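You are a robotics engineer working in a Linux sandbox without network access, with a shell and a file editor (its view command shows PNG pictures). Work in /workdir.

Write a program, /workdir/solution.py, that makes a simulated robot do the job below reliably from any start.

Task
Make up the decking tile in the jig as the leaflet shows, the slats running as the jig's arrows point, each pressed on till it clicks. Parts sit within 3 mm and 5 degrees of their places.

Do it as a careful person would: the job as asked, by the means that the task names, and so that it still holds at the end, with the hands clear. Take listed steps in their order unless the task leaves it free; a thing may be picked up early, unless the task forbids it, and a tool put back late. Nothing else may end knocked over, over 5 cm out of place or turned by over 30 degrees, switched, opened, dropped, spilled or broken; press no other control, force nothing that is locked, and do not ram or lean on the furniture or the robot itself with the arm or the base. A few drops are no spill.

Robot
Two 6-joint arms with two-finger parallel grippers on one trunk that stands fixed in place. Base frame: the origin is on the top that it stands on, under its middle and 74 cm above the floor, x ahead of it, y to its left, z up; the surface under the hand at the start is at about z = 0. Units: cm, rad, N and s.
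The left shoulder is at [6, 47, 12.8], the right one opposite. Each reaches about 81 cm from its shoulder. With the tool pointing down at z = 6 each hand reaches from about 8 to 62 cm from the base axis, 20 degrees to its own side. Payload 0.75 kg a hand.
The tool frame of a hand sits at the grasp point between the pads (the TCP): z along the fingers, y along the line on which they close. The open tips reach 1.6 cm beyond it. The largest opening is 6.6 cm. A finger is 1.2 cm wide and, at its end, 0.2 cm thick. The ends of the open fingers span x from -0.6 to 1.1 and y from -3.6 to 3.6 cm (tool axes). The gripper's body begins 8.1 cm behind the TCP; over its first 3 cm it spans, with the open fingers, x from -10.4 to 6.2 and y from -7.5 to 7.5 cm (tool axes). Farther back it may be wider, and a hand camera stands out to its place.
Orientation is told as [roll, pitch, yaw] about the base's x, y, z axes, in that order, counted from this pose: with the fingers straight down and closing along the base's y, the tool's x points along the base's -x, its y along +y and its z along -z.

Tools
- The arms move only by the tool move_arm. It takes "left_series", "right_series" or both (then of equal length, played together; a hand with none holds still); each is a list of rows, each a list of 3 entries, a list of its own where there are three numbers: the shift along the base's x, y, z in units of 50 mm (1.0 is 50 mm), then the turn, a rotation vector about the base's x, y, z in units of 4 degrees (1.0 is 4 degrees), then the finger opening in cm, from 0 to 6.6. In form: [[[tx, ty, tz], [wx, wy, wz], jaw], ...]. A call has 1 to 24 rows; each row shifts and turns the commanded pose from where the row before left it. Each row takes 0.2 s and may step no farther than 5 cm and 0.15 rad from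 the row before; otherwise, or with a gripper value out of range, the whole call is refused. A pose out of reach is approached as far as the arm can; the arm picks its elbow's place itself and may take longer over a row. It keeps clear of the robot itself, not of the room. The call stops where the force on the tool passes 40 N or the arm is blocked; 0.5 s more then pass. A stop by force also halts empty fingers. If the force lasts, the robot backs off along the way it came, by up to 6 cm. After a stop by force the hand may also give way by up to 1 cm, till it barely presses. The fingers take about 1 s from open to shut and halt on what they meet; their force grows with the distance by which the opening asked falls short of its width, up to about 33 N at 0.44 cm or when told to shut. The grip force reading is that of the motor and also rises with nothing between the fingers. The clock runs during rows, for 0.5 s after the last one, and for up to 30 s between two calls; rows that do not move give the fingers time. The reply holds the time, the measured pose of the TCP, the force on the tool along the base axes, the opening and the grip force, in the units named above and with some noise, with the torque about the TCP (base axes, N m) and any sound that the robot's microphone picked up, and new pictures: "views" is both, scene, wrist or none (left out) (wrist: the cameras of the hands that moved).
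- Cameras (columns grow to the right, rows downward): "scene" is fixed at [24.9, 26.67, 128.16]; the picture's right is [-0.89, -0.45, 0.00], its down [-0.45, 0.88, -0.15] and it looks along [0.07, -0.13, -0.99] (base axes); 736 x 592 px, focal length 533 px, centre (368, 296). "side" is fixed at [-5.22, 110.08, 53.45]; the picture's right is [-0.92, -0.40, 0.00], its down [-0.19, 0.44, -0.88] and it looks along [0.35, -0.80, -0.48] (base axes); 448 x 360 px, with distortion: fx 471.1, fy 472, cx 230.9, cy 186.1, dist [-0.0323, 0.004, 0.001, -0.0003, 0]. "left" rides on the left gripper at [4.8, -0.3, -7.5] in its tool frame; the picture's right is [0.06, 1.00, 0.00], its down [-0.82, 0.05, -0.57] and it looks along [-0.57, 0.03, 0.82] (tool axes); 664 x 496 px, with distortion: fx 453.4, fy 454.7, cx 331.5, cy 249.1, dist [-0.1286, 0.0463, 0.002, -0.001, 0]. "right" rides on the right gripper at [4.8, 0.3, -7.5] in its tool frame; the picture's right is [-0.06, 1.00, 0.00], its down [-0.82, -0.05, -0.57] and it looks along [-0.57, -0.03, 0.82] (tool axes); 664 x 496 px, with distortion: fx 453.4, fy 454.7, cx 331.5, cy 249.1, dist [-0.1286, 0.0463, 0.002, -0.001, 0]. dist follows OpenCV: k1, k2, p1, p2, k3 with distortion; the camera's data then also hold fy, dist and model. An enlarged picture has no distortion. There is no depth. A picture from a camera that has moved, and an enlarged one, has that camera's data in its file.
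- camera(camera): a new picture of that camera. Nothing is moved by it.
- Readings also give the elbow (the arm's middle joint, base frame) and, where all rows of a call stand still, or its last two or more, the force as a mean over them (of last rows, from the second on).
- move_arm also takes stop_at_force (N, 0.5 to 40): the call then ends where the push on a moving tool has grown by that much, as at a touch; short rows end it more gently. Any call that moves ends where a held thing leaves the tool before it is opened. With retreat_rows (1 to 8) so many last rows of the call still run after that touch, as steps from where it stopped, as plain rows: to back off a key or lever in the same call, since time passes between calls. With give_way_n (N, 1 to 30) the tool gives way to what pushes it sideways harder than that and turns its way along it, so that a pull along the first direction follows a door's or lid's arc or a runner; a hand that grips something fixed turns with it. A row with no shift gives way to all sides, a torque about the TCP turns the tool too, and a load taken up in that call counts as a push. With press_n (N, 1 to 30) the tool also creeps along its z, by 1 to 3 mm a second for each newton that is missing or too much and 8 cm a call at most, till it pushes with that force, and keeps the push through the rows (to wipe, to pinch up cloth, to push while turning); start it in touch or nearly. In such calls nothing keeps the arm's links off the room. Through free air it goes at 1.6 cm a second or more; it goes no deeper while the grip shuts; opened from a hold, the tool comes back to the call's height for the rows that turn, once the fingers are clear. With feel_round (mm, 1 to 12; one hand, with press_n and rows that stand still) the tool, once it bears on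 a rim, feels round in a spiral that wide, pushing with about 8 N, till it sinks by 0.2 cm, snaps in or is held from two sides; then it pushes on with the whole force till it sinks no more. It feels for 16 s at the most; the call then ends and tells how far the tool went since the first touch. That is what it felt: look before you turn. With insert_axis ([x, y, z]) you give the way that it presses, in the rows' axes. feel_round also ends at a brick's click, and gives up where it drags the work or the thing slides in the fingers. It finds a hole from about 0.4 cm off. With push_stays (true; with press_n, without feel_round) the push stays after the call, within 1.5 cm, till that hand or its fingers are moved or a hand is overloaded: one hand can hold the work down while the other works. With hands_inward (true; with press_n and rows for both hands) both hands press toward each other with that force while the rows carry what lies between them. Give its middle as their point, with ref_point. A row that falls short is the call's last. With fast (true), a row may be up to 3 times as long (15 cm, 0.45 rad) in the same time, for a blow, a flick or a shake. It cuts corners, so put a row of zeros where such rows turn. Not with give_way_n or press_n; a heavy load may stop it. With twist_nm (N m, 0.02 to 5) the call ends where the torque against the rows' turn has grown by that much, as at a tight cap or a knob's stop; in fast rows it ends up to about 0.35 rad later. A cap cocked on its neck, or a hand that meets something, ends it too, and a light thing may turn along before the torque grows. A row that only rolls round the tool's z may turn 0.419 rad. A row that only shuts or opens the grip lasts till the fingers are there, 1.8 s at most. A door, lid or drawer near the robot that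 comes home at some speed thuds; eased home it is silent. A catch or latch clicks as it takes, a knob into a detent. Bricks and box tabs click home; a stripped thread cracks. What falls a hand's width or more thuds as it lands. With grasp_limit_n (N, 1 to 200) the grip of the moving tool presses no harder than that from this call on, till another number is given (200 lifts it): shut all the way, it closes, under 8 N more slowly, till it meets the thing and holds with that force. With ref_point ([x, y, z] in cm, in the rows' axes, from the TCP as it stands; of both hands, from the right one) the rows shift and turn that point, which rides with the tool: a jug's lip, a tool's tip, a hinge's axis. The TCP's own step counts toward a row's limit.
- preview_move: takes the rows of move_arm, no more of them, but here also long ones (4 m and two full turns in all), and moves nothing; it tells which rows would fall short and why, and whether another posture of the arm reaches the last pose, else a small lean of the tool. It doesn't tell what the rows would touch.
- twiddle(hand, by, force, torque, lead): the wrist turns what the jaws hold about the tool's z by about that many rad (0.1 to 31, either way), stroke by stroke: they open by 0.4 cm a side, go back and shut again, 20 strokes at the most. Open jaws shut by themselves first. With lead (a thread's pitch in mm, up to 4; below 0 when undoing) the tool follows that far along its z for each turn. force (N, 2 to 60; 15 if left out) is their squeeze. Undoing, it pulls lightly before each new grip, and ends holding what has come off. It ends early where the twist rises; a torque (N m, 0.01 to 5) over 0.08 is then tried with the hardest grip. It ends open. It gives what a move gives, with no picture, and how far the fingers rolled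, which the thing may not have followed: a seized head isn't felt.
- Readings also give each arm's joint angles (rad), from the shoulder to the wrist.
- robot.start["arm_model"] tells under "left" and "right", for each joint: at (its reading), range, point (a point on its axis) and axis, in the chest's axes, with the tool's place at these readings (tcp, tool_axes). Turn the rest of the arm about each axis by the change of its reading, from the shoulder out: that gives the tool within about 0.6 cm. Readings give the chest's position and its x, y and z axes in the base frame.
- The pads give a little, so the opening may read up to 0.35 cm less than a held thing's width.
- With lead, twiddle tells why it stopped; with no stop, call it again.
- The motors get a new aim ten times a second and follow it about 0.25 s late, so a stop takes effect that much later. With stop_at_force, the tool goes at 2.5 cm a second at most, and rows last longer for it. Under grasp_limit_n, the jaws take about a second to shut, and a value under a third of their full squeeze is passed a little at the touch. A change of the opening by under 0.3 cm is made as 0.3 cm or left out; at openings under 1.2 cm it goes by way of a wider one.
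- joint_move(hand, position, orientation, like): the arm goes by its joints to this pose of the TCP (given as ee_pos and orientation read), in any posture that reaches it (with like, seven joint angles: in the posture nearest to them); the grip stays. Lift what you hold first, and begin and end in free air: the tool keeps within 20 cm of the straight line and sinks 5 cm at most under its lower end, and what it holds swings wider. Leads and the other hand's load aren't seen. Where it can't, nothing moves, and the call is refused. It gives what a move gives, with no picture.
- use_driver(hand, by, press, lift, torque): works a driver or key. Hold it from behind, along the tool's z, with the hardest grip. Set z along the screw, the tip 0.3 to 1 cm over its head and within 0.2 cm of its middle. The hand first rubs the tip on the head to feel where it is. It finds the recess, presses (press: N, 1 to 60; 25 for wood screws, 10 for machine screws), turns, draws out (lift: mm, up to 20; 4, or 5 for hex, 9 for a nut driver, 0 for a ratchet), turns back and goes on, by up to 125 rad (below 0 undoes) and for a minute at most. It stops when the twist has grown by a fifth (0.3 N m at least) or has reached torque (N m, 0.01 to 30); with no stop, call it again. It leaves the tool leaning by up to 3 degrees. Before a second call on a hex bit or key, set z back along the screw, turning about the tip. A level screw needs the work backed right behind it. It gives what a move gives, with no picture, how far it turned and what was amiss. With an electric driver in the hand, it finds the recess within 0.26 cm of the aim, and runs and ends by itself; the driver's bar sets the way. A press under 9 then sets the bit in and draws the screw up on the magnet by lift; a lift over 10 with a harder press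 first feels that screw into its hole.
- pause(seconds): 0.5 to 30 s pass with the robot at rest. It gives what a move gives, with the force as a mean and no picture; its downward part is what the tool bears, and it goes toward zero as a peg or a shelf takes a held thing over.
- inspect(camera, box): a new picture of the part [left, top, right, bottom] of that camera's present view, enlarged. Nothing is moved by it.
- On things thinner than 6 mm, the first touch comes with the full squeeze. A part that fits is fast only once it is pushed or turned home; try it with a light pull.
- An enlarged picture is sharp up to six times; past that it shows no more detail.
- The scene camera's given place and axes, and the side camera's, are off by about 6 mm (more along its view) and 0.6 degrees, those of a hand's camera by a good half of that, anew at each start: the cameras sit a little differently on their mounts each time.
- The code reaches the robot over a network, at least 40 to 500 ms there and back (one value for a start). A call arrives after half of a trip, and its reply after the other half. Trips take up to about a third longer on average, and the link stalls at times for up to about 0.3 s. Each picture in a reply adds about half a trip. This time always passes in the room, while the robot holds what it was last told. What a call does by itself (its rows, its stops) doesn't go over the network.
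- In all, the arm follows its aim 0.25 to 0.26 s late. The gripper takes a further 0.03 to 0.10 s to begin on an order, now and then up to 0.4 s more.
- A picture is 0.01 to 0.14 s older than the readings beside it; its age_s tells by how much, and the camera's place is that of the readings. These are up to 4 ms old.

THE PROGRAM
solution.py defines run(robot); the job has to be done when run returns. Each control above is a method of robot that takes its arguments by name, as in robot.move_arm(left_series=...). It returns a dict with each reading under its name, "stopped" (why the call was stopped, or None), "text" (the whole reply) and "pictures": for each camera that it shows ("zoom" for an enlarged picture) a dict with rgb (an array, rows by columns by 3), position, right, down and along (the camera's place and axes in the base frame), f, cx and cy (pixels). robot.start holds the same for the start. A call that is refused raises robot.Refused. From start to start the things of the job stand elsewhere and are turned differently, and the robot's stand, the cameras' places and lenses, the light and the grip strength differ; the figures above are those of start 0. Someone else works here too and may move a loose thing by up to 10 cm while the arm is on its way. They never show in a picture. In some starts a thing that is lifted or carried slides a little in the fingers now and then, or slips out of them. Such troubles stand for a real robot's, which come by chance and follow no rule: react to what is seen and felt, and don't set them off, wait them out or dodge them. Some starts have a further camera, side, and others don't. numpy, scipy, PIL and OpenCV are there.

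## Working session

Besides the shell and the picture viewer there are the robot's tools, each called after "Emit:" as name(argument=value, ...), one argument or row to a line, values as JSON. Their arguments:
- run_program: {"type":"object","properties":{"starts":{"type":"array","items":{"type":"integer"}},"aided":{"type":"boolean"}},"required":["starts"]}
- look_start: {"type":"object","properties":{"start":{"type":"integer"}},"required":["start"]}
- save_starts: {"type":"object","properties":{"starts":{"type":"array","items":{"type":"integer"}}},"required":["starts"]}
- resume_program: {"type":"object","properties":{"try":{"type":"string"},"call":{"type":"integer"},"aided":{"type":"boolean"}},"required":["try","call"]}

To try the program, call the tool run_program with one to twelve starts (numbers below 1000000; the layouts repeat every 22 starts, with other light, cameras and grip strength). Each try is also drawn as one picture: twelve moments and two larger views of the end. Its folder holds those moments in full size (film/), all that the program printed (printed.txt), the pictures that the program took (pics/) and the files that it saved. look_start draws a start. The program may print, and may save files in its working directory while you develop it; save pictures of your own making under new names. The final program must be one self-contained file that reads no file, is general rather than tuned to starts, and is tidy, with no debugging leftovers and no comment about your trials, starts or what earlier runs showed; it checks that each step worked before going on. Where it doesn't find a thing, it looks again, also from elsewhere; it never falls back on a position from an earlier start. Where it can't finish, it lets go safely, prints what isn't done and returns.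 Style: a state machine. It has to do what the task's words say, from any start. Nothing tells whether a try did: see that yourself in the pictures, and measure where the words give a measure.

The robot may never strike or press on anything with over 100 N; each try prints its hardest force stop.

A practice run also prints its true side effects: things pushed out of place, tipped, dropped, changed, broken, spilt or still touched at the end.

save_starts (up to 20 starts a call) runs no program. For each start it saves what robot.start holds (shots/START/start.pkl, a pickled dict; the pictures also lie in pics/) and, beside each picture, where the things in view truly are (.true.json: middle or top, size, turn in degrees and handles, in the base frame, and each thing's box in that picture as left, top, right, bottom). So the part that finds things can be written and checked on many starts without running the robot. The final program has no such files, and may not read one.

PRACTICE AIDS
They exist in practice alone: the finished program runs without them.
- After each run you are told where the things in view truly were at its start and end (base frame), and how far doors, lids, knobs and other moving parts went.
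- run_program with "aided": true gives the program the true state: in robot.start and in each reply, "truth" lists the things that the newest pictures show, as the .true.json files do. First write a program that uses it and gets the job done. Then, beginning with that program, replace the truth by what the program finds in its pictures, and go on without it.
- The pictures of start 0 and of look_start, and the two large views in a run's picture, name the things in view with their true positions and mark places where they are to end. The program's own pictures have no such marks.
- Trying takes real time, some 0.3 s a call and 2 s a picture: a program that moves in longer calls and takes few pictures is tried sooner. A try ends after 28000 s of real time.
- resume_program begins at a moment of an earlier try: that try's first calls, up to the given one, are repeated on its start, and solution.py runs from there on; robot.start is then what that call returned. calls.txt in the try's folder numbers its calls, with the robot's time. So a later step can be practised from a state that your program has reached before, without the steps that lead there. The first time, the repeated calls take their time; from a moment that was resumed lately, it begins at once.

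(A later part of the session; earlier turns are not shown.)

```bash
cd /workdir; cat src/80_job.py
```

```text
# ---------------------------------------------------------------- the job

State = enum.Enum('State', 'FIND_JIG CALIBRATE SURVEY SEARCH PLAN PUSH APPROACH GRIP CARRY SET_DOWN PUT_BACK '
                           'SEAT CHECK PRESS FINISH DONE')
PICTURE = dict(rest=2, views='wrist')  # ends a move with a picture taken at rest


def backed_off(tool, height):
    """The tool drawn back along its fingers till they are that much higher."""
    return tool @ frame(origin=(0, 0, height / tool[2, 2]))


class Job:
    """A state machine: each state is a method that does one step, checks it and returns the next state."""

    MOST_MOVES = 80

    def __init__(self, robot):
        self.robot, self.world = robot, World(robot)
        self.moves, self.searches, self.strokes, self.trouble = 0, 0, 0, ''
        self.arm = self.part = self.place = self.places = self.planner = None
        self.turn = self.number = self.spot = None

    def step(self, state):
        return getattr(self, state.name.lower())()

    # ---- what the states share

    def move(self, arm, target, margin=1.5, **options):
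        """Take the tool to the target over what is in the way."""
        hull = [BODY_HULL, finger_hull(max(arm.jaw, arm.opening))]
        hull += [apply(part.state, part.kind.underside) for part in self.world.having('held') if part.holder is arm]
        stations = self.world.terrain(margin).route(arm, target, np.vstack(hull))
        return stations is not None and arm.travel(stations, **options)

    def park(self):
        """Take both hands to the sides, out of the scene camera's view."""
        for arm in self.world.arms:
            waist = np.sign(arm.chain.shoulder[1]) * np.radians(60)
            home = hand_pose((*(arm.chain.shoulder + 21 * rot_z(waist)[:, 0])[:2], 22), waist)
            for _ in range(3):
                if apart(arm.tool(), home) < 5 or self.move(arm, home):
                    break
                arm.line(backed_off(arm.tool(), 5))

    def use(self, arm):
        if arm is not self.arm:
            self.park()
        self.arm = arm

    def make_planner(self, terrain):
        return Planner(terrain, self.world.arms, self.places[0].kind, [place.pose for place in self.places],
                       [place.surcharge for place in self.places])

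    def give_up(self, trouble):
        self.trouble = trouble
        return State.FINISH

    def blame_grip(self):
        self.part.surcharge[self.world.arms.index(self.arm), self.number] += 0.8
        self.part.surcharge += 0.25

    def blame_place(self):
        self.place.surcharge[self.world.arms.index(self.arm)] += 0.4

    def lost(self):
        """The part isn't where it should be: look for it."""
        self.part.lose()
        self.searches = 0
        return State.SURVEY

    def holding(self):
        return abs(self.arm.opening - self.part.kind.width + 0.1) < 0.5

    def dropped(self):
        self.part.lose()
        self.arm.line(raised(self.arm.tool(), 2))
        return self.lost()

    def look_at_held(self, view):
        """Check how the part sits in the fingers. A small difference is left to the earlier measure."""
        world, part = self.world, self.part
        saved, before = world.belief.save(), part.state
        closing = part.state[:3, :3].T @ (0, 1, 0)
        world.belief.loosen(part.index, np.block([[0.5 * (np.eye(3) - np.outer(closing, closing)), np.zeros((3, 3))],
                                                  [np.zeros((3, 3)), 0.01 * np.outer(closing, closing)]])
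                            + spread(0.03, 0.03, 0.015, 0.015))
        seen = world.fit(view, self.arm, [part], 0.5)
        slide = np.abs(difference(before, part.state))
        if not seen or (slide[:3].max() < 0.2 and slide[3:].max() < 0.03):
            world.belief.restore(saved)
            world.belief.loosen(part.index, spread(0.02, 0.02, 0.004, 0.003))
            world.fit(view, self.arm, [part], 0.5, seek=False)
        return seen

    def look_at_work(self, view):
        world = self.world
        return world.fit(view, self.arm, [world.jig] + world.having('seated'), 0.4)

    def line_up(self, height, slack):
        """Bring the held part exactly over its place. Returns whether it is still held."""
        if self.holding():
            view = self.arm.view()
            self.look_at_held(view)
            self.look_at_work(view)
            self.arm.settle(raised(self.goal(), height), self.part.state,
                            slack * np.array((0.08, 0.08, 0.15, 0.02, 0.015, 0.012)), 4)
        return self.holding()

    def lower(self, height, **options):
        self.arm.line(raised(self.goal(), height) @ inverse(self.part.state), step=0.7, touching=True, **options)

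    def ease_in(self):
        """Put the held mat down on the jig's floor; if it catches on something, feel for the way in."""
        def down():
            return self.part.pose[2, 3] - self.goal()[2, 3] < 0.5

        self.lower(0.9)
        self.arm.push_down(4, 5)
        if not down():
            self.arm.push_down(8, 3, feel_round=4)
        self.arm.follow([self.arm.q], touching=True)
        return down()

    def goal(self):
        return self.spot if self.place is None else self.place.pose @ self.turn

    def let_go(self, **options):
        """Open the fingers and draw them back; the part is taken to lie where it was held."""
        pose = self.part.pose
        self.arm.grip(self.part.kind.opening)
        self.part.lies(pose, False)
        self.arm.line(backed_off(self.arm.tool(), 3.2), **options)

    def gripping_pose(self):
        """Where the tool takes hold of the part. One that lies on other things is gripped as deep as they allow."""
        part, kind = self.part, self.part.kind
        if not part.perched:
            return part.pose @ self.turn @ kind.grips[self.number]
        tool = levelled(part.pose @ level(0, 0, 1), part.pose[2, 3]) @ self.turn @ kind.grips[self.number]
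        terrain = self.world.terrain(without=[part])
        room = terrain.gap(terrain.tight, tool, finger_hull(kind.opening, (0, 0.5, 1, 2)))
        return raised(tool, max(-room - 0.1, 0.1 - kind.tip_height))

    def accept(self, place):
        """The part lies in this place: a slat is still to be pressed on."""
        self.place = place
        if place.base is not self.world.jig:
            return State.PRESS
        self.world.fill(place, self.part)
        return State.SURVEY

    # ---- the states

    def find_jig(self):
        world = self.world
        for _ in range(3):
            self.park()
            view = world.scene()
            world.find_leaflet(view)
            if world.find_fixture(view, world.camera, world.jig, JIG_FLOOR, TABLE):
                arrows = world.read_arrows(view, world.camera)
                if arrows:
                    world.lay_out(arrows)
                    return State.CALIBRATE
        return self.give_up('the jig and its arrows were not found')

    def calibrate(self):
        """Look at the jig from several sides, to learn where the hands and the cameras truly are."""
        world = self.world
        world.jig.put(world.jig.pose, spread(1.4, 0.04, 0.002, 0.015))
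        fingers = Body(world.belief, None, np.eye(4), FIXED)
        for arm in world.arms:
            tools = world.terrain(3.5).viewpoints(arm, world.jig.pose[:3, 3], (22, 30))
            taken, good, fingers_seen = [], 0, False
            while tools and good < 5 and len(taken) < 9:
                joints = arm.chain.joints(np.array(tools)) * (2, 2, 2, 1, 1, 0.5)
                novelty = [min((np.linalg.norm(q - other) for other in taken), default=0) for q in joints]
                taken.append(joints[np.argmax(novelty)])
                if not self.move(arm, tools.pop(np.argmax(novelty)), 3.5, **PICTURE):
                    continue
                view = arm.view()
                if not fingers_seen:
                    masks, view.masks = view.masks, view.masks[:0]
                    fingers.shape, fingers.holder = finger_shape(arm.opening), arm
                    fingers_seen = world.fit(view, arm, [fingers], 0.6)
                    view.masks = masks
                good += world.fit(view, arm, [world.jig], 0.6) > 0
            self.park()
            if good < 2:
                return self.give_up(f'the {arm.side} hand camera does not make out the jig')
        world.jig.put(world.jig.pose, FIXED)
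        world.camera.put(world.camera.pose, spread(0.6, 1.0, 0.011, 0.011))
        world.fit(world.scene(), world.camera, [world.jig], 0.5)
        world.camera.put(world.camera.pose, FIXED)
        return State.SURVEY

    def survey(self):
        world = self.world
        if not world.places:
            return State.FINISH
        self.park()
        view = world.scene()
        world.find_leaflet(view)
        world.confirm(view)
        if world.having('lost'):
            world.discover(view, world.camera, TABLE)
        return State.SEARCH if world.having('lost') and not self.searches else State.PLAN

    def search(self):
        """Look for lost parts with the hands' cameras, first where they were last."""
        world = self.world
        self.searches += 1
        points = [np.array([x, y, 0.0]) for x in (8, 35, 60) for y in (-56, -28, 0, 28, 56)]
        points.sort(key=lambda point: np.linalg.norm(point - world.having('lost')[0].pose[:3, 3]))
        for point in [world.having('lost')[0].pose[:3, 3]] + points:
            arm = min(world.arms, key=lambda arm: np.linalg.norm(arm.chain.shoulder - point))
            self.use(arm)
            arm.jaw = FULL_OPEN
            tools = world.terrain().viewpoints(arm, point, (34, 40))
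            if tools and self.move(arm, tools[0], **PICTURE):
                x, y, _ = point
                world.discover(arm.view(), arm, (x - 20, x + 20, y - 20, y + 20), 0.25)
            if not world.having('lost'):
                break
        self.park()
        return State.PLAN

    def plan(self):
        """Choose the part, the arm and the grip for the next step of the leaflet."""
        world = self.world
        self.moves += 1
        if self.moves > self.MOST_MOVES:
            return self.give_up('too many attempts failed')
        kind = min((place.kind for place in world.places), key=KINDS.index)
        self.places = [place for place in world.places if place.kind is kind]
        self.planner = self.make_planner(world.terrain())
        parts = [part for part in world.having('loose') if part.kind is kind]
        if not parts:
            return State.SEARCH if self.searches < 2 else self.give_up(f'a {kind.name} was not found')
        picks = [self.planner.pick(part.pose, part.surcharge, not part.perched) for part in parts]
        self.part, (cost, arm, self.turn, self.number) = min(
            zip(parts, picks), key=lambda option: option[1][0] - 10 * option[0].perched)
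        if not np.isfinite(cost) or self.part.surcharge.min() > 0.9:
            return State.PUSH
        self.use(arm)
        return State.APPROACH

    def push(self):
        """Push a part that can't be gripped toward where it can."""
        world, part = self.world, self.part
        self.strokes += 1
        part.surcharge *= 0
        stroke = self.make_planner(world.terrain(without=[part])).stroke(
            part.pose, world.terrain(), 0.8 + 0.25 * (self.strokes % 3))
        if stroke is None:
            return State.SURVEY if self.strokes % 4 else self.give_up(f'a {part.kind.name} is out of reach')
        arm, start, end = stroke
        self.use(arm)
        arm.jaw = 0.0
        if self.move(arm, raised(start, Planner.LIFT)):
            arm.line(raised(start, 0.3), touching=True)
            arm.settle(start, np.eye(4), (0.25, 0.25, 0.2, 0.04, 0.04, 0.04), 2)
            arm.line(end, step=0.6, touching=True, rest=1)
            back = (start - end)[:3, 3]
            arm.line(raised(shifted(arm.tool(), 0.7 * back / np.linalg.norm(back)), Planner.LIFT))
        return self.lost()

    def approach(self):
        """Bring the open hand over the part and look at it."""
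        arm, part, world = self.arm, self.part, self.world
        expected, tool = part.pose, self.gripping_pose()
        arm.jaw = part.kind.opening
        if not self.move(arm, backed_off(tool, (4.5 if part.perched else 2.8) / -tool[2, 2]), **PICTURE):
            self.blame_grip()
            return State.SURVEY
        view = arm.view()
        if part.perched:
            self.look_at_work(view)
        part.put(expected, PERCHED if part.perched else FLAT)
        if not world.fit(view, arm, [part], 0.6) or any(
                other.coincides(part.pose, 1.5) and abs(other.pose[2, 3] - part.pose[2, 3]) < 0.9
                for other in world.having('seated', 'clicked') if other.kind is part.kind):
            self.blame_grip()
            return self.lost()
        place = world.place_under(part)
        return self.accept(place) if place and not part.pressed else State.GRIP

    def grip(self):
        arm, part, kind = self.arm, self.part, self.part.kind
        tool = self.gripping_pose()
        arm.line(backed_off(tool, 2.2))
        down = arm.line(backed_off(tool, 0.15), step=0.7, touching=True)
        if down and arm.tool()[2, 3] - tool[2, 3] < 0.75:
            arm.settle(tool, np.eye(4), (0.3, 0.15, 0.07, 0.025, 0.025, 0.03), 3)
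            arm.grip(0, grasp_limit_n=kind.squeeze, views='wrist')
        part.pressed = False
        if not down or arm.jaw or not self.holding():
            self.blame_grip()
            arm.grip(kind.opening)
            arm.line(backed_off(arm.tool(), 3))
            return State.PLAN if part.perched else self.lost()
        self.world.belief.loosen(part.index, PERCHED / 4 if part.perched else spread(0.1, 0.02, 0.005, 0.03))
        self.world.fit(arm.view(), arm, [part], 0.5)
        part.status = 'held'
        part.put(inverse(arm.tool()) @ part.pose, spread(0.06, 0.04, 0.015, 0.008), arm)
        arm.line(raised(arm.tool(), Planner.LIFT), step=1.4)
        return State.CARRY

    def carry(self):
        """Take the part over its place, or over a free spot from which it can be passed on."""
        arm, part = self.arm, self.part
        grip = inverse(part.state)
        for number, pose in self.planner.deliver(arm, grip, part.pose, part.kind.awkward[self.number]):
            arrived = self.holding() and self.move(arm, raised(pose, part.kind.hover) @ grip, **PICTURE)
            if not self.holding():
                return self.dropped()
            if arrived and number is None:
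                self.place, self.spot = None, pose
                return State.SET_DOWN
            if arrived:
                self.place, self.turn = self.places[number], inverse(self.planner.goals[number]) @ pose
                return State.SEAT
        self.blame_grip()
        return State.PUT_BACK

    def set_down(self):
        arm, part = self.arm, self.part
        self.look_at_held(arm.view())
        self.lower(0.1, rest=1)
        if not self.holding():
            return self.dropped()
        self.let_go()
        part.lies(levelled(part.pose, 0), False)
        return State.SURVEY

    def put_back(self):
        """Put the held part down on whatever is under it."""
        arm, part, terrain = self.arm, self.part, self.world.terrain()
        arm.line(raised(arm.tool(), 0.1 - terrain.gap(terrain.tight, part.pose, part.kind.underside)), touching=True)
        self.let_go()
        return self.lost()

    def seat(self):
        """Line the part up over its place by the hand's camera, lower it and let go."""
        kind = self.part.kind
        self.world.forget_play()
        self.arm.clicked = False
        if not self.line_up(kind.hover, 2.5):
            return self.dropped()
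        for _ in range(3):
            self.lower(kind.ready, **PICTURE)
            if not self.line_up(kind.ready, 1):
                return self.dropped()
            if kind is not MAT or self.ease_in():
                break
        self.let_go(**PICTURE)
        return State.CHECK

    def check(self):
        """See whether the part lies in its place; if not, it is taken up again."""
        arm, part, world = self.arm, self.part, self.world
        view = arm.view()
        self.look_at_work(view)
        seen = world.refit(view, arm, part, raised(self.goal(), 0.15), spread(0.25, 0.35, 0.05, 0.035), 0.5)
        if seen and world.place_under(part) is self.place:
            return self.accept(self.place)
        self.blame_place()
        part.perched = True
        return State.PLAN

    def press(self):
        """Press on the middle of the slat, with the fingertips, till it clicks."""
        arm, world = self.arm, self.world
        top = apply(self.place.pose, (0, 0, SLAT[2] + 0.9))
        angles = list(itertools.product(np.arange(16) * np.pi / 8, np.radians((20, 10, 0, -10, -20, -30, -40))))
        tools = np.array([hand_over(top, yaw, pitch) for yaw, pitch in angles])
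        cost = (world.terrain().strain(arm, tools, 4) + 2 * np.square(angles)[:, 1]
                + 0.05 * np.abs(arm.chain.joints(tools) - arm.q).sum(1))
        tool = tools[cost.argmin()]
        arm.jaw = 1.5
        for force in (26, 30, 30):
            if arm.clicked or not self.move(arm, raised(tool, 1)):
                break
            arm.line(raised(tool, -0.5), touching=True)
            arm.push_down(force, 10)
            arm.line(raised(tool, 3), step=1.3)
        if not arm.clicked:
            self.blame_place()
            self.part.perched = self.part.pressed = True
            return State.PLAN
        arm.clicked = False
        world.fill(self.place, self.part)
        return State.SURVEY

    def finish(self):
        self.park()
        missing = collections.Counter(part.kind.name for part in self.world.having('lost', 'loose', 'held'))
        if missing:
            print(f'Not done, since {self.trouble}. Still to be fitted:',
                  ', '.join(f'{count} x {name}' for name, count in missing.items()))
        else:
            print('The tile is made up, and every slat has clicked.')
        return State.DONE


def run(robot):
    job, state = Job(robot), State.FIND_JIG
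    while state is not State.DONE:
        state = job.step(state)
```

```bash
cd /workdir; cat dev/hooks.py dev/lib.py dev/build.py dev/dev.sh dev/brief.sh dev/ov.py tmp/sub.py; du -sh runs; df -h /workdir | tail -1
```

```text
"""development wrapper: logs to log.txt, overlays ovNNN.jpg, checkpoints ckCALL.pkl (before SURVEY/PLAN)"""
import os; os.environ['OMP_NUM_THREADS']=os.environ['OPENBLAS_NUM_THREADS']='1'
import lib, traceback
from lib import *
cv2.setNumThreads(1)
LOG=open('log.txt','w'); N={'ov':0,'call':0}
def log(*a): print(*a,file=LOG,flush=True)
class Rec:
    def __init__(s,robot,n=0): s._r=robot; s.n=n; s.start=robot.start; s.Refused=robot.Refused; s.last={}
    def __getattr__(s,name):
        f=getattr(s._r,name)
        def call(**k):
            t=time.time(); r=f(**k); s.n+=1; s.last=r; N['call']+=time.time()-t
            odd=[l for l in r.get('text','').splitlines() if l.startswith('heard') or 'reach' in l or 'went since' in l]
            if odd or r.get('stopped'): log('    #%d'%s.n,(r.get('stopped') or '').replace('; the commanded pose is now the measured one',''),*odd)
            return r
        return call
def name(w,b): return b.kind.name.split()[0]+str(w.parts.index(b)) if b in w.parts else 'jig' if b is w.jig else 'leaf' if b is w.leaflet else 'fing'
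_fit=lib.fit
def fit_(view,eye,bodies,others,seek):
    w=N['job'].world; T0=inverse(eye.camera())@bodies[0].pose
    r=_fit(view,eye,bodies,others,seek); d=mm(difference(T0,inverse(eye.camera())@bodies[0].pose))
    if eye is not w.camera or r<.65:
        N['ov']+=1; cv2.imwrite('ov%03d.jpg'%N['ov'],overlay(view,eye,bodies,others)[...,::-1])
        log('    ov%d #%d'%(N['ov'],w.robot.n),'scene' if eye is w.camera else '',name(w,bodies[0]),'' if seek else 'tight','%.2f'%r,fmt(d))
    return r
lib.fit=fit_
_settle=Arm.settle
def settle(s,T,part,tol,*a):
    n=s.robot.n; m=_settle(s,T,part,tol,*a); log('    settle %.1f in %d'%(m,s.robot.n-n),fmt(mm(difference(T,s.tool()@part)))); return m
Arm.settle=settle
_grip=Arm.grip
def grip(s,o,**k):
    j=N['job']
    if j.part is not None and j.part.status=='held' and o>0: log('    release at',inhand(j),truly(j),'F',s.reply[s.side+'_wrist_force'],'held',s.opening,*(['mat',fmt(mm(difference(j.place.base.place.pose,j.place.base.pose))[[0,1,5]])] if j.place and j.place.base is not j.world.jig else []))
    r=_grip(s,o,**k); log('    grip',o,'->',s.opening); return r
Arm.grip=grip
_push=Arm.push_down
def push(s,*a,**k):
    j=N['job']; r=_push(s,*a,**k)
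    if j.part.status=='held': log('    felt to',inhand(j),s.clicked)
    else: log('    pressed',a[0],fmt(10*apply(inverse(j.place.pose)@s.tool(),TIP)),s.reply[s.side+'_wrist_force'],s.clicked)
    return r
Arm.push_down=push
def inhand(j):
    if j.place is None and j.spot is None: return ''
    D=j.goal(); f=rot_z(heading(j.arm.tool()@frame(DOWN))); d=difference(D,j.part.pose); R=f.T@D[:3,:3]
    return fmt(mm(np.r_[R@d[:3],R@d[3:]]))
def truly(j):
    e=true_error(j)
    return '' if e is None else 'TRUE'+fmt(e)
_line_up=Job.line_up
def line_up(s,h,slack):
    if 'truth' in s.arm.reply and s.part.kind in (PALE,DARK): keep(s,'lu%d.pkl'%s.robot.n,h)
    return _line_up(s,h,slack)
Job.line_up=line_up
_check=Job.check
def check(s):
    if 'truth' in s.arm.reply and s.part.kind in (PALE,DARK): keep(s,'ch%d.pkl'%s.robot.n,0)
    return _check(s)
Job.check=check
_gr=Job.grip
def jgrip(s):
    N['pick']=s.robot.n; return _gr(s)
Job.grip=jgrip
def keep(j,name,h): save_state(j.robot,(j,h),name)
_under=World.place_under
def under(s,part):
    r=_under(s,part)
    if N['state'] is State.CHECK: log('    lies',inhand(N['job']),truly(N['job']),'OK' if r else 'NOT')
    return r
World.place_under=under
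_stroke=Planner.stroke
def stroke(s,pose,*a):
    r=_stroke(s,pose,*a)
    log('  >> push',fmt(show(pose)),*([r[0].side,'pitch',pitch(r[1]),'yaw',round(np.degrees(heading(r[1]@frame(DOWN)))),'from',fmt(apply(r[1],TIP)),'to',fmt(apply(r[2],TIP))] if r else ['NONE']))
    return r
Planner.stroke=stroke
def pitch(G): return round(np.degrees(np.arccos(-G[2,2])))*(1 if G[2,0]>0 else -1)
def run(robot,resume=None,stop=None,first=None,odd=2):
    R=Rec(robot); t0=time.time()
    if resume: job,state,R.n=load_state(R,resume); state=State[first or state]
    else: job,state=Job(R),State.FIND_JIG
    N['job']=job; w=job.world
    while state is not State.DONE:
        if state in (State.SURVEY,State.PLAN):
            for a in w.arms: a.reply={**a.reply,'pictures':{}}
            save_state(R,(job,state.name,R.n),'ck%d%s.pkl'%(R.n,state.name[0]))
            if (stop and stop(job,state)) or odd<=0: break
        log(state.name,'#%d t=%d call=%d sim=%d'%(R.n,time.time()-t0,N['call'],max(a.reply['time_s'] for a in w.arms)))
        before=N['state']=state
        try: state=job.step(state)
        except Exception: log(traceback.format_exc()); raise
        if before is State.CALIBRATE: log('  jig',show(w.jig.pose),*['\n  '+a.side+fmt(a.state[:12]*1e3)+fmt(mm(a.state[18:])) for a in w.arms])
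        if before is State.SURVEY and w.having('lost'): log('  LOST',[name(w,p) for p in w.having('lost')])
        if before is State.PLAN and state is State.APPROACH:
            G=job.part.kind.grips[job.number]; log('  ==',name(w,job.part),fmt(show(job.part.pose)),job.arm.side,'pitch',pitch(G),'off',fmt(apply(G,TIP)),'PERCHED' if job.part.perched else '')
        if before is State.GRIP and state is State.CARRY: log('    in hand',fmt(mm(difference(inverse(job.part.kind.grips[job.number]),job.part.state@job.turn))))
        if before is State.CARRY and state.name in ('SEAT','SET_DOWN'): log('    to',fmt(show(job.goal())))
        if (before.name,state.name) in {('APPROACH','SURVEY'),('GRIP','SURVEY'),('CARRY','SURVEY'),('SEAT','SURVEY'),('CHECK','PLAN'),('PRESS','PLAN'),('GRIP','PLAN')} or state.name in ('SEARCH','PUT_BACK') or (before.name in('CHECK','SET_DOWN') and job.part.status=='lost'):
            log('  !!',before.name,'->',state.name); print('!!',before.name,state.name,R.n); odd-=1
    print('moves',job.moves,'calls',R.n,'real',int(time.time()-t0))
import glob,sys,pickle,time,os
for _f in sorted(glob.glob('/workdir/src/*.py')): exec(compile(open(_f).read(),_f,'exec'))
np.set_printoptions(precision=2,suppress=True,linewidth=200)
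def overlay(view,eye,bodies,others=(),g=.65):
    im=(255*(view.rgb/255.)**g).astype('u1'); e=Edges(view,eye,list(bodies),list(others))
    if len(e.pixels):
        pl,st=view.steps_across(e.pixels,e.normals,8); _,m=nearest_steps(pl,st,np.zeros(len(pl)),1.2)
        for u,k in zip(e.pixels,m): cv2.circle(im,(int(u[0]*8),int(u[1]*8)),8,(0,255,0) if k>.25 else (255,0,255),-1,cv2.LINE_AA,3)
    return im
def montage(ims,nc,sc,name='/workdir/tmp/a.png'):
    ims=[cv2.resize(i,(int(664*sc),int(496*sc)),interpolation=cv2.INTER_AREA) for i in ims]
    while len(ims)%nc: ims.append(ims[0]*0)
    cv2.imwrite(name,np.vstack([np.hstack(ims[k:k+nc]) for k in range(0,len(ims),nc)])[...,::-1])
ARROWS={(1,1):0,(-1,-1):0,(1,-1):np.pi/2,(-1,1):np.pi/2}
def mm(d): return np.round(np.r_[d[:3]*10,np.degrees(d[3:])],1)
def show(T): return np.round(np.r_[T[:3,3],np.degrees([heading(T),lean(T)])],2)
def fmt(a): return '['+' '.join('%g'%x for x in np.round(a,1)+0.)+']'
def save_state(robot,obj,name):
    class P(pickle.Pickler):
        def persistent_id(s,o):
            if o is robot: return 'robot'
            if isinstance(o,Kind): return o.name
            if isinstance(o,Planner): return 'planner'
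    with open(name,'wb') as f: P(f).dump(obj)
def load_state(robot,name):
    class U(pickle.Unpickler):
        def persistent_load(s,i): return {'robot':robot,'planner':None,**{k.name:k for k in KINDS}}[i]
    return U(open(name,'rb')).load()

NAMES={'joiner':'corner joiner','mat':'tile mat','pale slat':'pale slat','dark slat':'dark slat'}
def true_pose(truth,body):
    k=body.kind; c=apply(body.pose,(0,0,1.1 if k is MAT else .9)); c=[(np.linalg.norm(t['centre']-c),t) for t in truth if t['name']==NAMES[k.name]]
    if not c: return None
    d,t=min(c,key=lambda o:o[0])
    if d>2.5: return None
    yaw=heading(body.pose)+wrap(np.radians(t['yaw'])-heading(body.pose),2*np.pi/k.shape.symmetry)
    return level(*t['centre'][:2],t['centre'][2]-(1.1 if k is MAT else .9),yaw)
def true_error(j):
    tr=j.arm.reply.get('truth')
    if not tr or j.place is None or j.place.base is j.world.jig: return None
    if isinstance(tr,dict): tr=tr['things']
    A,B=true_pose(tr,j.place.base),true_pose(tr,j.part)
    if A is None or B is None: return None
    D=A@j.place.offset@j.turn; d=difference(D,B); R=rot_z(heading(j.arm.tool()@frame(DOWN))).T@D[:3,:3]
    return np.r_[10*R@d[:3],np.degrees(d[5])]
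import glob
open('/workdir/solution.py','w').write('\n'.join(open(f).read().rstrip('\n')+'\n' for f in sorted(glob.glob('/workdir/src/*.py'))))
#!/bin/bash
# usage: dev.sh "kwargs for hooks.run"
printf "import sys; sys.path.insert(0,'/workdir/dev')\nimport hooks\ndef run(robot): hooks.run(robot, $1)\n" > /workdir/solution.py
#!/bin/bash
grep -E "==|>>|release|lies|pressed|felt|!!|to \[|LOST|Trace|Error|stop|reach" /workdir/runs/$1/log.txt | cut -c1-170
import sys,glob,cv2,numpy as np
import os; os.system("rm -f /workdir/tmp/a.png")
run=sorted(glob.glob('/workdir/runs/%s*'%sys.argv[1]))[0]; ks=sys.argv[2].split(','); nc=int(sys.argv[3]) if len(sys.argv)>3 else 3; sc=float(sys.argv[4]) if len(sys.argv)>4 else .7
ims=[]
for k in ks:
    f=glob.glob('%s/ov%03d.*'%(run,int(k)))[0] if k.isdigit() else glob.glob('%s/pics/%03d_*png'%(run,int(k[1:])))[0]
    im=cv2.imread(f)
    if not k.isdigit(): im=(255*(im/255.)**.65).astype('u1')
    im=cv2.resize(im,(int(664*sc),int(496*sc)),interpolation=cv2.INTER_AREA); cv2.putText(im,k,(5,20),0,.6,(0,255,255),2); ims.append(im)
while len(ims)%nc: ims.append(ims[0]*0)
cv2.imwrite('/workdir/tmp/a.png',np.vstack([np.hstack(ims[k:k+nc]) for k in range(0,len(ims),nc)]))
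def sub(p,a,b):
    p='/workdir/'+p; s=open(p).read(); assert s.count(a)==1,(p,a,s.count(a)); open(p,'w').write(s.replace(a,b))
2.6G	runs
/dev/vda        252G  4.3G   77G   6% /
```

```bash
cd /workdir; dev/brief.sh 024_start8 | head -70; echo ------; dev/brief.sh 024_start5 | head -70
```

```text
  == joiner0 [50.6 39 0 33.8 0] left pitch 0 off [0 0 0.1] 
    #35 stopped in row 7 (left hand): the held thing left the tool
  !! CARRY -> SURVEY
  == joiner0 [49.2 30.2 0 18.6 0] left pitch 0 off [0 0 0.1] 
    to [37.2 9.6 0.9 -0.5 0.1]
    release at [-0.8 0.6 9.3 -0.1 -0.1 0.2]  F [5.6, -7.4, -2.9] held 4.92
    lies [-1.2 0.4 0.8 -0.5 -0.1 -0.1]  OK
  == mat1 [26.8 53.6 0 176.2 0] left pitch 0 off [0 0 0.3] 
    to [43.5 15.8 1.4 179.5 0.1]
    felt to [-0.6 -0.4 0.6 0.2 -0.1 0.3] False
    release at [-0.6 -0.2 0.5 0.3 -0.2 0.3]  F [1.8, -1.5, 1.7] held 1.32
    lies [-0.2 0 0.6 0.2 0.7 0.3]  OK
  == mat2 [38.1 30.3 0 85 0] left pitch 0 off [0 0 0.3] 
    to [31 16 1.4 89.5 0.1]
    felt to [0.8 0.4 1 0 -0.1 0.4] False
    release at [1 -0.3 0.8 0 -0.2 0.4]  F [0.3, -0.3, -3.0] held 1.32
    lies [1.5 -0.1 0.5 0.2 0.3 0.4]  OK
  == mat3 [13.1 26.5 0 70.5 0] left pitch 0 off [0 0 0.3] 
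    to [30.8 3.4 1.4 -0.5 0.1]
    felt to [-0.9 -0.2 0.3 0 0.1 0.4] False
    release at [-1 -0.7 0.4 -0.1 0.3 0.1]  F [2.5, -3.7, 3.6] held 1.32
    lies [-1.3 -0.6 0.4 0 -0.2 0]  OK
  == mat4 [51.4 55.3 0 68 0] left pitch 10 off [0 0 0.4] 
    to [43.4 3.3 1.4 89.5 0.1]
    felt to [1 0.1 11.9 0.1 0.1 -0.2] False
    #134 stopped in row 3 (left hand): it sank and bears again, or is held from two sides the left tool went since the first touch: [0.15, -0.06, -0.66]
    felt to [-0.9 1 5.4 0.2 0.3 -0.2] False
    felt to [-1.3 0.2 6.3 0.1 0.7 0.4] False
    felt to [-1 1 4.2 0.2 1.1 -0.2] False
    release at [-2.9 1 4.1 0.5 1.2 -0.1]  F [-2.1, 1.3, 1.8] held 1.32
  !! CHECK -> PLAN
  == mat4 [43.4 3.3 1.5 89.5 0.1] left pitch 10 off [0 0 0.4] PERCHED
    to [43.4 3.3 1.4 89.5 0.1]
    felt to [-1.3 0.6 8.9 0.1 0.5 -0.2] False
    felt to [1.9 1.7 2.7 0 0.5 -0.9] False
    release at [-0.9 1.3 2.9 0.4 0.6 -0.7]  F [-8.5, 11.3, -0.3] held 1.32
    lies [0.1 1.1 4.4 -0.1 3.8 -0.1]  NOT
  !! CHECK -> PLAN
  == mat4 [43.4 3.2 1.8 89.4 3.7] left pitch 10 off [0 0 0.4] PERCHED
    to [43.4 3.3 1.4 89.5 0.1]
    felt to [-1.3 0.8 8.8 0.5 0.3 -0.2] False
    felt to [4 -2 3.3 0.9 0.7 0.2] False
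    release at [4.6 -1.8 3.5 0.9 0.5 0.2]  F [1.6, -0.3, -0.4] held 1.32
    lies [0 -0.8 4.1 0 3.4 0]  NOT
  !! CHECK -> PLAN
  == mat4 [43.4 3.4 1.8 89.4 3.3] left pitch 10 off [0 0 0.4] PERCHED
    to [43.4 3.3 1.4 89.5 0.1]
    felt to [-0.9 -0.5 7.1 0.6 0.9 0.2] False
    felt to [-0.8 -1.5 2.8 2.1 2.1 -1.8] False
    release at [-0.2 -1.8 2.9 2 1.8 -1.3]  F [4.6, -7.0, 3.8] held 1.32
  !! CHECK -> PLAN
  == mat4 [43.4 3.3 1.5 89.5 0.1] left pitch 10 off [0 0 0.4] PERCHED
    to [43.4 3.3 1.4 89.5 0.1]
    felt to [-3 2.3 8.2 1.2 1.2 0.4] False
    #216 stopped in row 3 (left hand): it sank and bears again, or is held from two sides the left tool went since the first touch: [-0.11, 0.19, -0.53]
    felt to [-2.8 0.8 3 2 2.4 -0.1] False
    release at [-3.9 1.1 4.2 2 2.6 0]  F [-0.6, 3.0, -4.3] held 1.32
    lies [2.3 1.1 2.2 -0.4 6.2 0.1]  NOT
  !! CHECK -> PLAN
  == mat4 [43.2 3.2 1.6 89.6 6.1] right pitch -30 off [0 0 0.6] PERCHED
  !! APPROACH -> SURVEY
  == mat4 [47.7 3.1 1.4 88.7 0] left pitch 20 off [0 0 0.5] PERCHED
    to [43.4 3.3 1.4 89.5 0.1]
    felt to [-0.7 0.3 3.2 0.6 0.6 0.1] False
    release at [-0.9 0.9 4 0.6 0.6 -0.1]  F [-0.4, 0.9, -7.1] held 1.32
    lies [-0.7 1 0.3 -0.2 0 -0.1]  OK
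  == pale5 [44.8 -12.8 0 155.6 0] right pitch 10 off [0 0 0.4] 
    to [30.9 3.3 2.9 179.6 0.1]
    release at [0.7 -0.1 8.1 0 -0.1 0] TRUE[2 0 8 0] F [1.1, 3.1, 2.5] held 3.52 mat [0.1 -0.7 0.2]
    lies [-1.4 0 2.9 -0.1 0 0.1] TRUE[0 0 1 0] OK
------
  == joiner0 [54.7 40.1 0 24.2 0] left pitch 0 off [0 0 0.1] 
    to [37.9 10.1 0.9 -0.3 0.4]
    release at [1.6 -1.1 7 -0.1 0.4 -0.3]  F [0.2, 0.2, 2.0] held 4.92
    lies [-0.5 -0.7 1.1 0.1 0.5 0.2]  OK
  == mat1 [32.7 51.2 0 10 0] left pitch 0 off [0 0 0.3] 
    to [44.2 16.4 1.3 -0.3 0.4]
    felt to [-0.6 -0.5 0.8 -0.3 0.4 -0.3] False
    release at [-0.9 -0.8 0.7 -0.4 0.5 -0.1]  F [2.9, -1.5, 2.8] held 1.32
    lies [-1.3 -0.9 1 -0.4 0.2 -0.1]  OK
  == mat2 [48.1 50.5 0 102.2 0] left pitch 0 off [0 0 0.3] 
    to [31.7 16.4 1.4 89.7 0.4]
    felt to [-0.9 0.9 0.9 0 0 0] False
    release at [-0.5 0.6 0.8 -0.1 -0.1 -0.1]  F [2.5, -1.9, -1.3] held 1.29
    lies [-0.1 0.3 0.5 0.2 -0.2 0.1]  OK
  == mat3 [23.6 31.2 0 108.4 0] left pitch 0 off [0 0 0.3] 
    to [31.6 3.9 1.4 179.7 0.4]
    felt to [0 0 1.1 0 -0.3 0] False
    release at [1 0.7 1.1 0.2 -0.5 0]  F [1.3, -0.5, -1.0] held 1.29
    lies [0.2 0.4 0.7 0.4 -0.1 0.4]  OK
  == mat4 [41.7 31.9 0 96.4 0] left pitch 10 off [0 0 0.4] 
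    to [44.2 3.8 1.3 89.7 0.4]
    felt to [-1 -0.1 12.8 0.2 0.4 -0.3] False
    #124 stopped in row 3 (left hand): it sank and bears again, or is held from two sides the left tool went since the first touch: [0.35, -0.11, -0.75]
    felt to [-4.3 1.1 5.1 0.7 0.4 -0.3] False
    felt to [-1.3 1.5 9.2 0.4 0.5 0.4] False
    felt to [5.2 -0.5 5.3 0.7 0.1 -0.4] False
    felt to [0.8 0.4 5.4 -0.1 -0.1 -0.3] False
    felt to [-0.4 0.3 4.9 0.1 0.3 -1.6] False
    release at [-0.5 0.3 4.9 0.3 0.4 -1.5]  F [6.7, -7.8, 4.4] held 1.32
  !! CHECK -> PLAN
  == mat4 [44.2 3.8 1.5 89.7 0.4] left pitch 10 off [0 0 0.4] PERCHED
    to [44.2 3.8 1.3 89.7 0.4]
    felt to [-0.1 2.1 8.8 1.1 1.1 -0.1] False
    #158 stopped in row 3 (left hand): it sank and bears again, or is held from two sides the left tool went since the first touch: [-0.02, 0.2, -0.44]
    felt to [-0.5 0.5 4.1 1.5 1.7 -1.5] False
    felt to [0.4 1.5 8.7 0.1 0.7 0] False
    felt to [5.6 -0.7 3.6 0 1 -0.1] False
    release at [6.9 0.7 3.8 0.1 0.9 -0.4]  F [3.0, -0.4, -1.1] held 1.32
  !! CHECK -> PLAN
  == mat4 [44.2 3.8 1.5 89.7 0.4] left pitch 10 off [0 0 0.4] PERCHED
    to [44.2 3.8 1.3 89.7 0.4]
    felt to [0.1 1.2 7.2 0.9 0.7 0.3] False
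    felt to [-6.7 1 1.9 2 1.7 -0.2] False
    release at [-6.9 1 1.9 2.4 2.2 0]  F [11.6, -9.6, 5.8] held 1.32
    lies [-2.5 0.4 4.1 -0.1 -1.3 0.8]  NOT
  !! CHECK -> PLAN
  == mat4 [44.4 3.8 1.7 90.5 1.8] left pitch 10 off [0 0 0.4] PERCHED
    to [44.2 3.8 1.3 89.7 0.4]
    felt to [-1.5 -1.4 10.5 0 0.3 0.3] False
    #200 stopped in row 3 (left hand): it sank and bears again, or is held from two sides the left tool went since the first touch: [0.12, -0.12, -0.73]
    felt to [-2.4 0.1 3 0.2 0.4 0.2] False
    release at [-4 0.6 4.6 0.5 0.8 0.2]  F [1.8, -1.3, -4.8] held 1.29
    lies [-2.4 0.4 5.5 -1.1 1.2 -0.6]  NOT
  !! CHECK -> PLAN
  == mat4 [44.4 3.8 1.9 89.2 1.4] left pitch 10 off [0 0 0.4] PERCHED
  !! GRIP -> PLAN
  == mat4 [44 3.7 1.6 90 6.1] left pitch -10 off [0 0 0.4] PERCHED
  !! APPROACH -> SURVEY
  == mat4 [48.6 3.9 1.3 90.5 0] left pitch 20 off [0 0 0.5] PERCHED
    to [44.2 3.8 1.3 89.7 0.4]
    felt to [-0.5 0.5 11.7 -0.2 0.4 -0.1] False
    #233 stopped in row 3 (left hand): it sank and bears again, or is held from two sides the left tool went since the first touch: [0.34, -0.06, -0.68]
    felt to [-4.3 0.9 4.9 0.4 1.7 -0.2] False
    felt to [-3.7 3.6 9.6 0.7 1 -0.5] False
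    #240 stopped in row 3 (left hand): it sank and bears again, or is held from two sides the left tool went since the first touch: [-0.13, 0.26, -0.42]
    felt to [-2.5 0.8 5.4 0.3 1.1 0.4] False
    felt to [-0.7 0.7 8.8 0.2 0.5 -0.4] False
    felt to [1.2 0.9 5.3 0.1 0.5 -0.4] False
    release at [-2.1 0.6 5.5 0.2 0.7 -0.5]  F [-10.1, 15.0, -0.8] held 1.32
  !! CHECK -> PLAN
```

```bash
cd /workdir; sed -n '/== mat4/,$p' runs/024_start8/log.txt | head -60 | cut -c1-150; ls runs/024_start8 | head -30; tail -30 runs/024_start5/printed.txt
```

```text
  == mat4 [51.4 55.3 0 68 0] left pitch 10 off [0 0 0.4] 
APPROACH #114 t=263 call=245 sim=306
    ov60 #116  mat4  0.86 [-1 1.4 -0.2 0 -0.5 0]
GRIP #116 t=268 call=250 sim=314
    settle 0.8 in 3 [-0.9 0 -0.6 0.3 0.7 0]
    grip 0 -> 1.32
    ov61 #122  mat4  0.84 [-0.7 0 0.2 0 -0.1 0]
    in hand [-0.3 -0.6 0.1 0.9 0.2 -0.3]
CARRY #123 t=275 call=256 sim=322
    to [43.4 3.3 1.4 89.5 0.1]
SEAT #127 t=299 call=281 sim=343
    ov62 #127  mat4  0.93 [0.1 10.6 -5.5 2 -0.3 0.3]
    ov63 #127  jig  0.90 [-0.2 0.4 0.9 0 0.2 -0.1]
    settle 0.8 in 1 [-0.8 0 3 -1 -0.2 -0.2]
    ov64 #129  mat4  0.30 [0.1 9.5 0.6 0 -0.8 -0.1]
    ov65 #129  mat4 tight 0.27 [0 0.1 0 0 0 0]
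    ov66 #129  jig  0.91 [-0.3 -0.1 -0.1 0 -0.1 0]
    settle 1.0 in 2 [0 0.8 -0.5 -0.3 0.1 -0.1]
    felt to [1 0.1 11.9 0.1 0.1 -0.2] False
    #134 stopped in row 3 (left hand): it sank and bears again, or is held from two sides the left tool went since the first touch: [0.15, -0.06, -0.6
    felt to [-0.9 1 5.4 0.2 0.3 -0.2] False
    ov67 #136  mat4  0.50 [0.1 7.1 -1.1 -4.2 -0.2 -0.2]
    ov68 #136  jig  0.86 [0.1 0 0 0 0 0.1]
    settle 1.0 in 3 [-0.3 0.8 1.2 0.1 0 -0.3]
    felt to [-1.3 0.2 6.3 0.1 0.7 0.4] False
    #142  the left tool went since the first touch: [-0.08, -0.08, -0.11]
    felt to [-1 1 4.2 0.2 1.1 -0.2] False
    release at [-2.9 1 4.1 0.5 1.2 -0.1]  F [-2.1, 1.3, 1.8] held 1.32
    grip 3.8 -> 3.8
CHECK #145 t=353 call=333 sim=385
    ov69 #145  jig  0.95 [-0.5 0.1 0.3 0.1 0.1 0.2]
    ov70 #145  mat4  0.30 [-1.1 -1.1 2.5 -4.9 0 0]
  !! CHECK -> PLAN
PLAN #145 t=353 call=333 sim=385
  == mat4 [43.4 3.3 1.5 89.5 0.1] left pitch 10 off [0 0 0.4] PERCHED
APPROACH #145 t=353 call=333 sim=385
    ov71 #146  jig  0.94 [-0.1 -0.3 0.3 0 0.1 -0.1]
    ov72 #146  mat4  0.81 [-1 2.5 2.1 -5.1 -0.1 0]
GRIP #146 t=357 call=336 sim=388
    settle 0.7 in 1 [0 -0.5 0.5 -0.5 -0.4 -0.2]
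    grip 0 -> 1.32
    ov73 #150  mat4  0.00 [0.8 -0.1 0.6 0.6 -0.1 -0.2]
    in hand [-0.8 -0.1 0.5 -5.2 -1 -0.3]
CARRY #151 t=363 call=342 sim=394
    to [43.4 3.3 1.4 89.5 0.1]
SEAT #152 t=366 call=345 sim=397
    ov74 #152  mat4  0.72 [0.8 1.3 0.1 -0.8 0.3 0]
    ov75 #152  mat4 tight 0.67 [0.8 0.2 0.2 0 0.3 -0.1]
    ov76 #152  jig  0.89 [0 0.3 0.2 0 0 0]
    settle 0.8 in 0 [1.7 -0.6 1.9 -0.2 0.4 -0.2]
    ov77 #153  mat4  0.77 [0 -12.2 0.1 -0.2 0 0]
    ov78 #153  jig  0.92 [-0.1 0.2 0.1 0 0 0]
    settle 0.9 in 2 [0.7 0.5 0 0.4 -0.1 0.4]
    felt to [-1.3 0.6 8.9 0.1 0.5 -0.2] False
    #158  the left tool went since the first touch: [-0.38, 0.01, -0.5]
    felt to [1.9 1.7 2.7 0 0.5 -0.9] False
    release at [-0.9 1.3 2.9 0.4 0.6 -0.7]  F [-8.5, 11.3, -0.3] held 1.32
    grip 3.8 -> 3.8
CHECK #161 t=401 call=379 sim=425
    ov79 #161  jig  0.98 [0.1 -0.2 -0.1 0 0.1 0]
calls.txt
ch262.pkl
ch282.pkl
ch322.pkl
ck110S.pkl
ck114P.pkl
ck145P.pkl
ck161P.pkl
ck179P.pkl
ck198P.pkl
ck219P.pkl
ck225S.pkl
ck229P.pkl
ck245S.pkl
ck249P.pkl
ck24S.pkl
ck25P.pkl
ck266S.pkl
ck270P.pkl
ck286S.pkl
ck289P.pkl
ck301S.pkl
ck304P.pkl
ck326S.pkl
ck329P.pkl
ck336S.pkl
ck339P.pkl
ck347S.pkl
ck36S.pkl
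ck39P.pkl
!! CHECK PLAN 144
!! CHECK PLAN 168
!! CHECK PLAN 186
!! CHECK PLAN 203
!! GRIP PLAN 208
!! APPROACH SURVEY 210
!! CHECK PLAN 252
!! APPROACH SURVEY 253
moves 12 calls 253 real 559
```

```bash
cd /workdir; python dev/ov.py 024_start8 61,62,64,66,67,70 3 0.8
```

```text
(no output)
```

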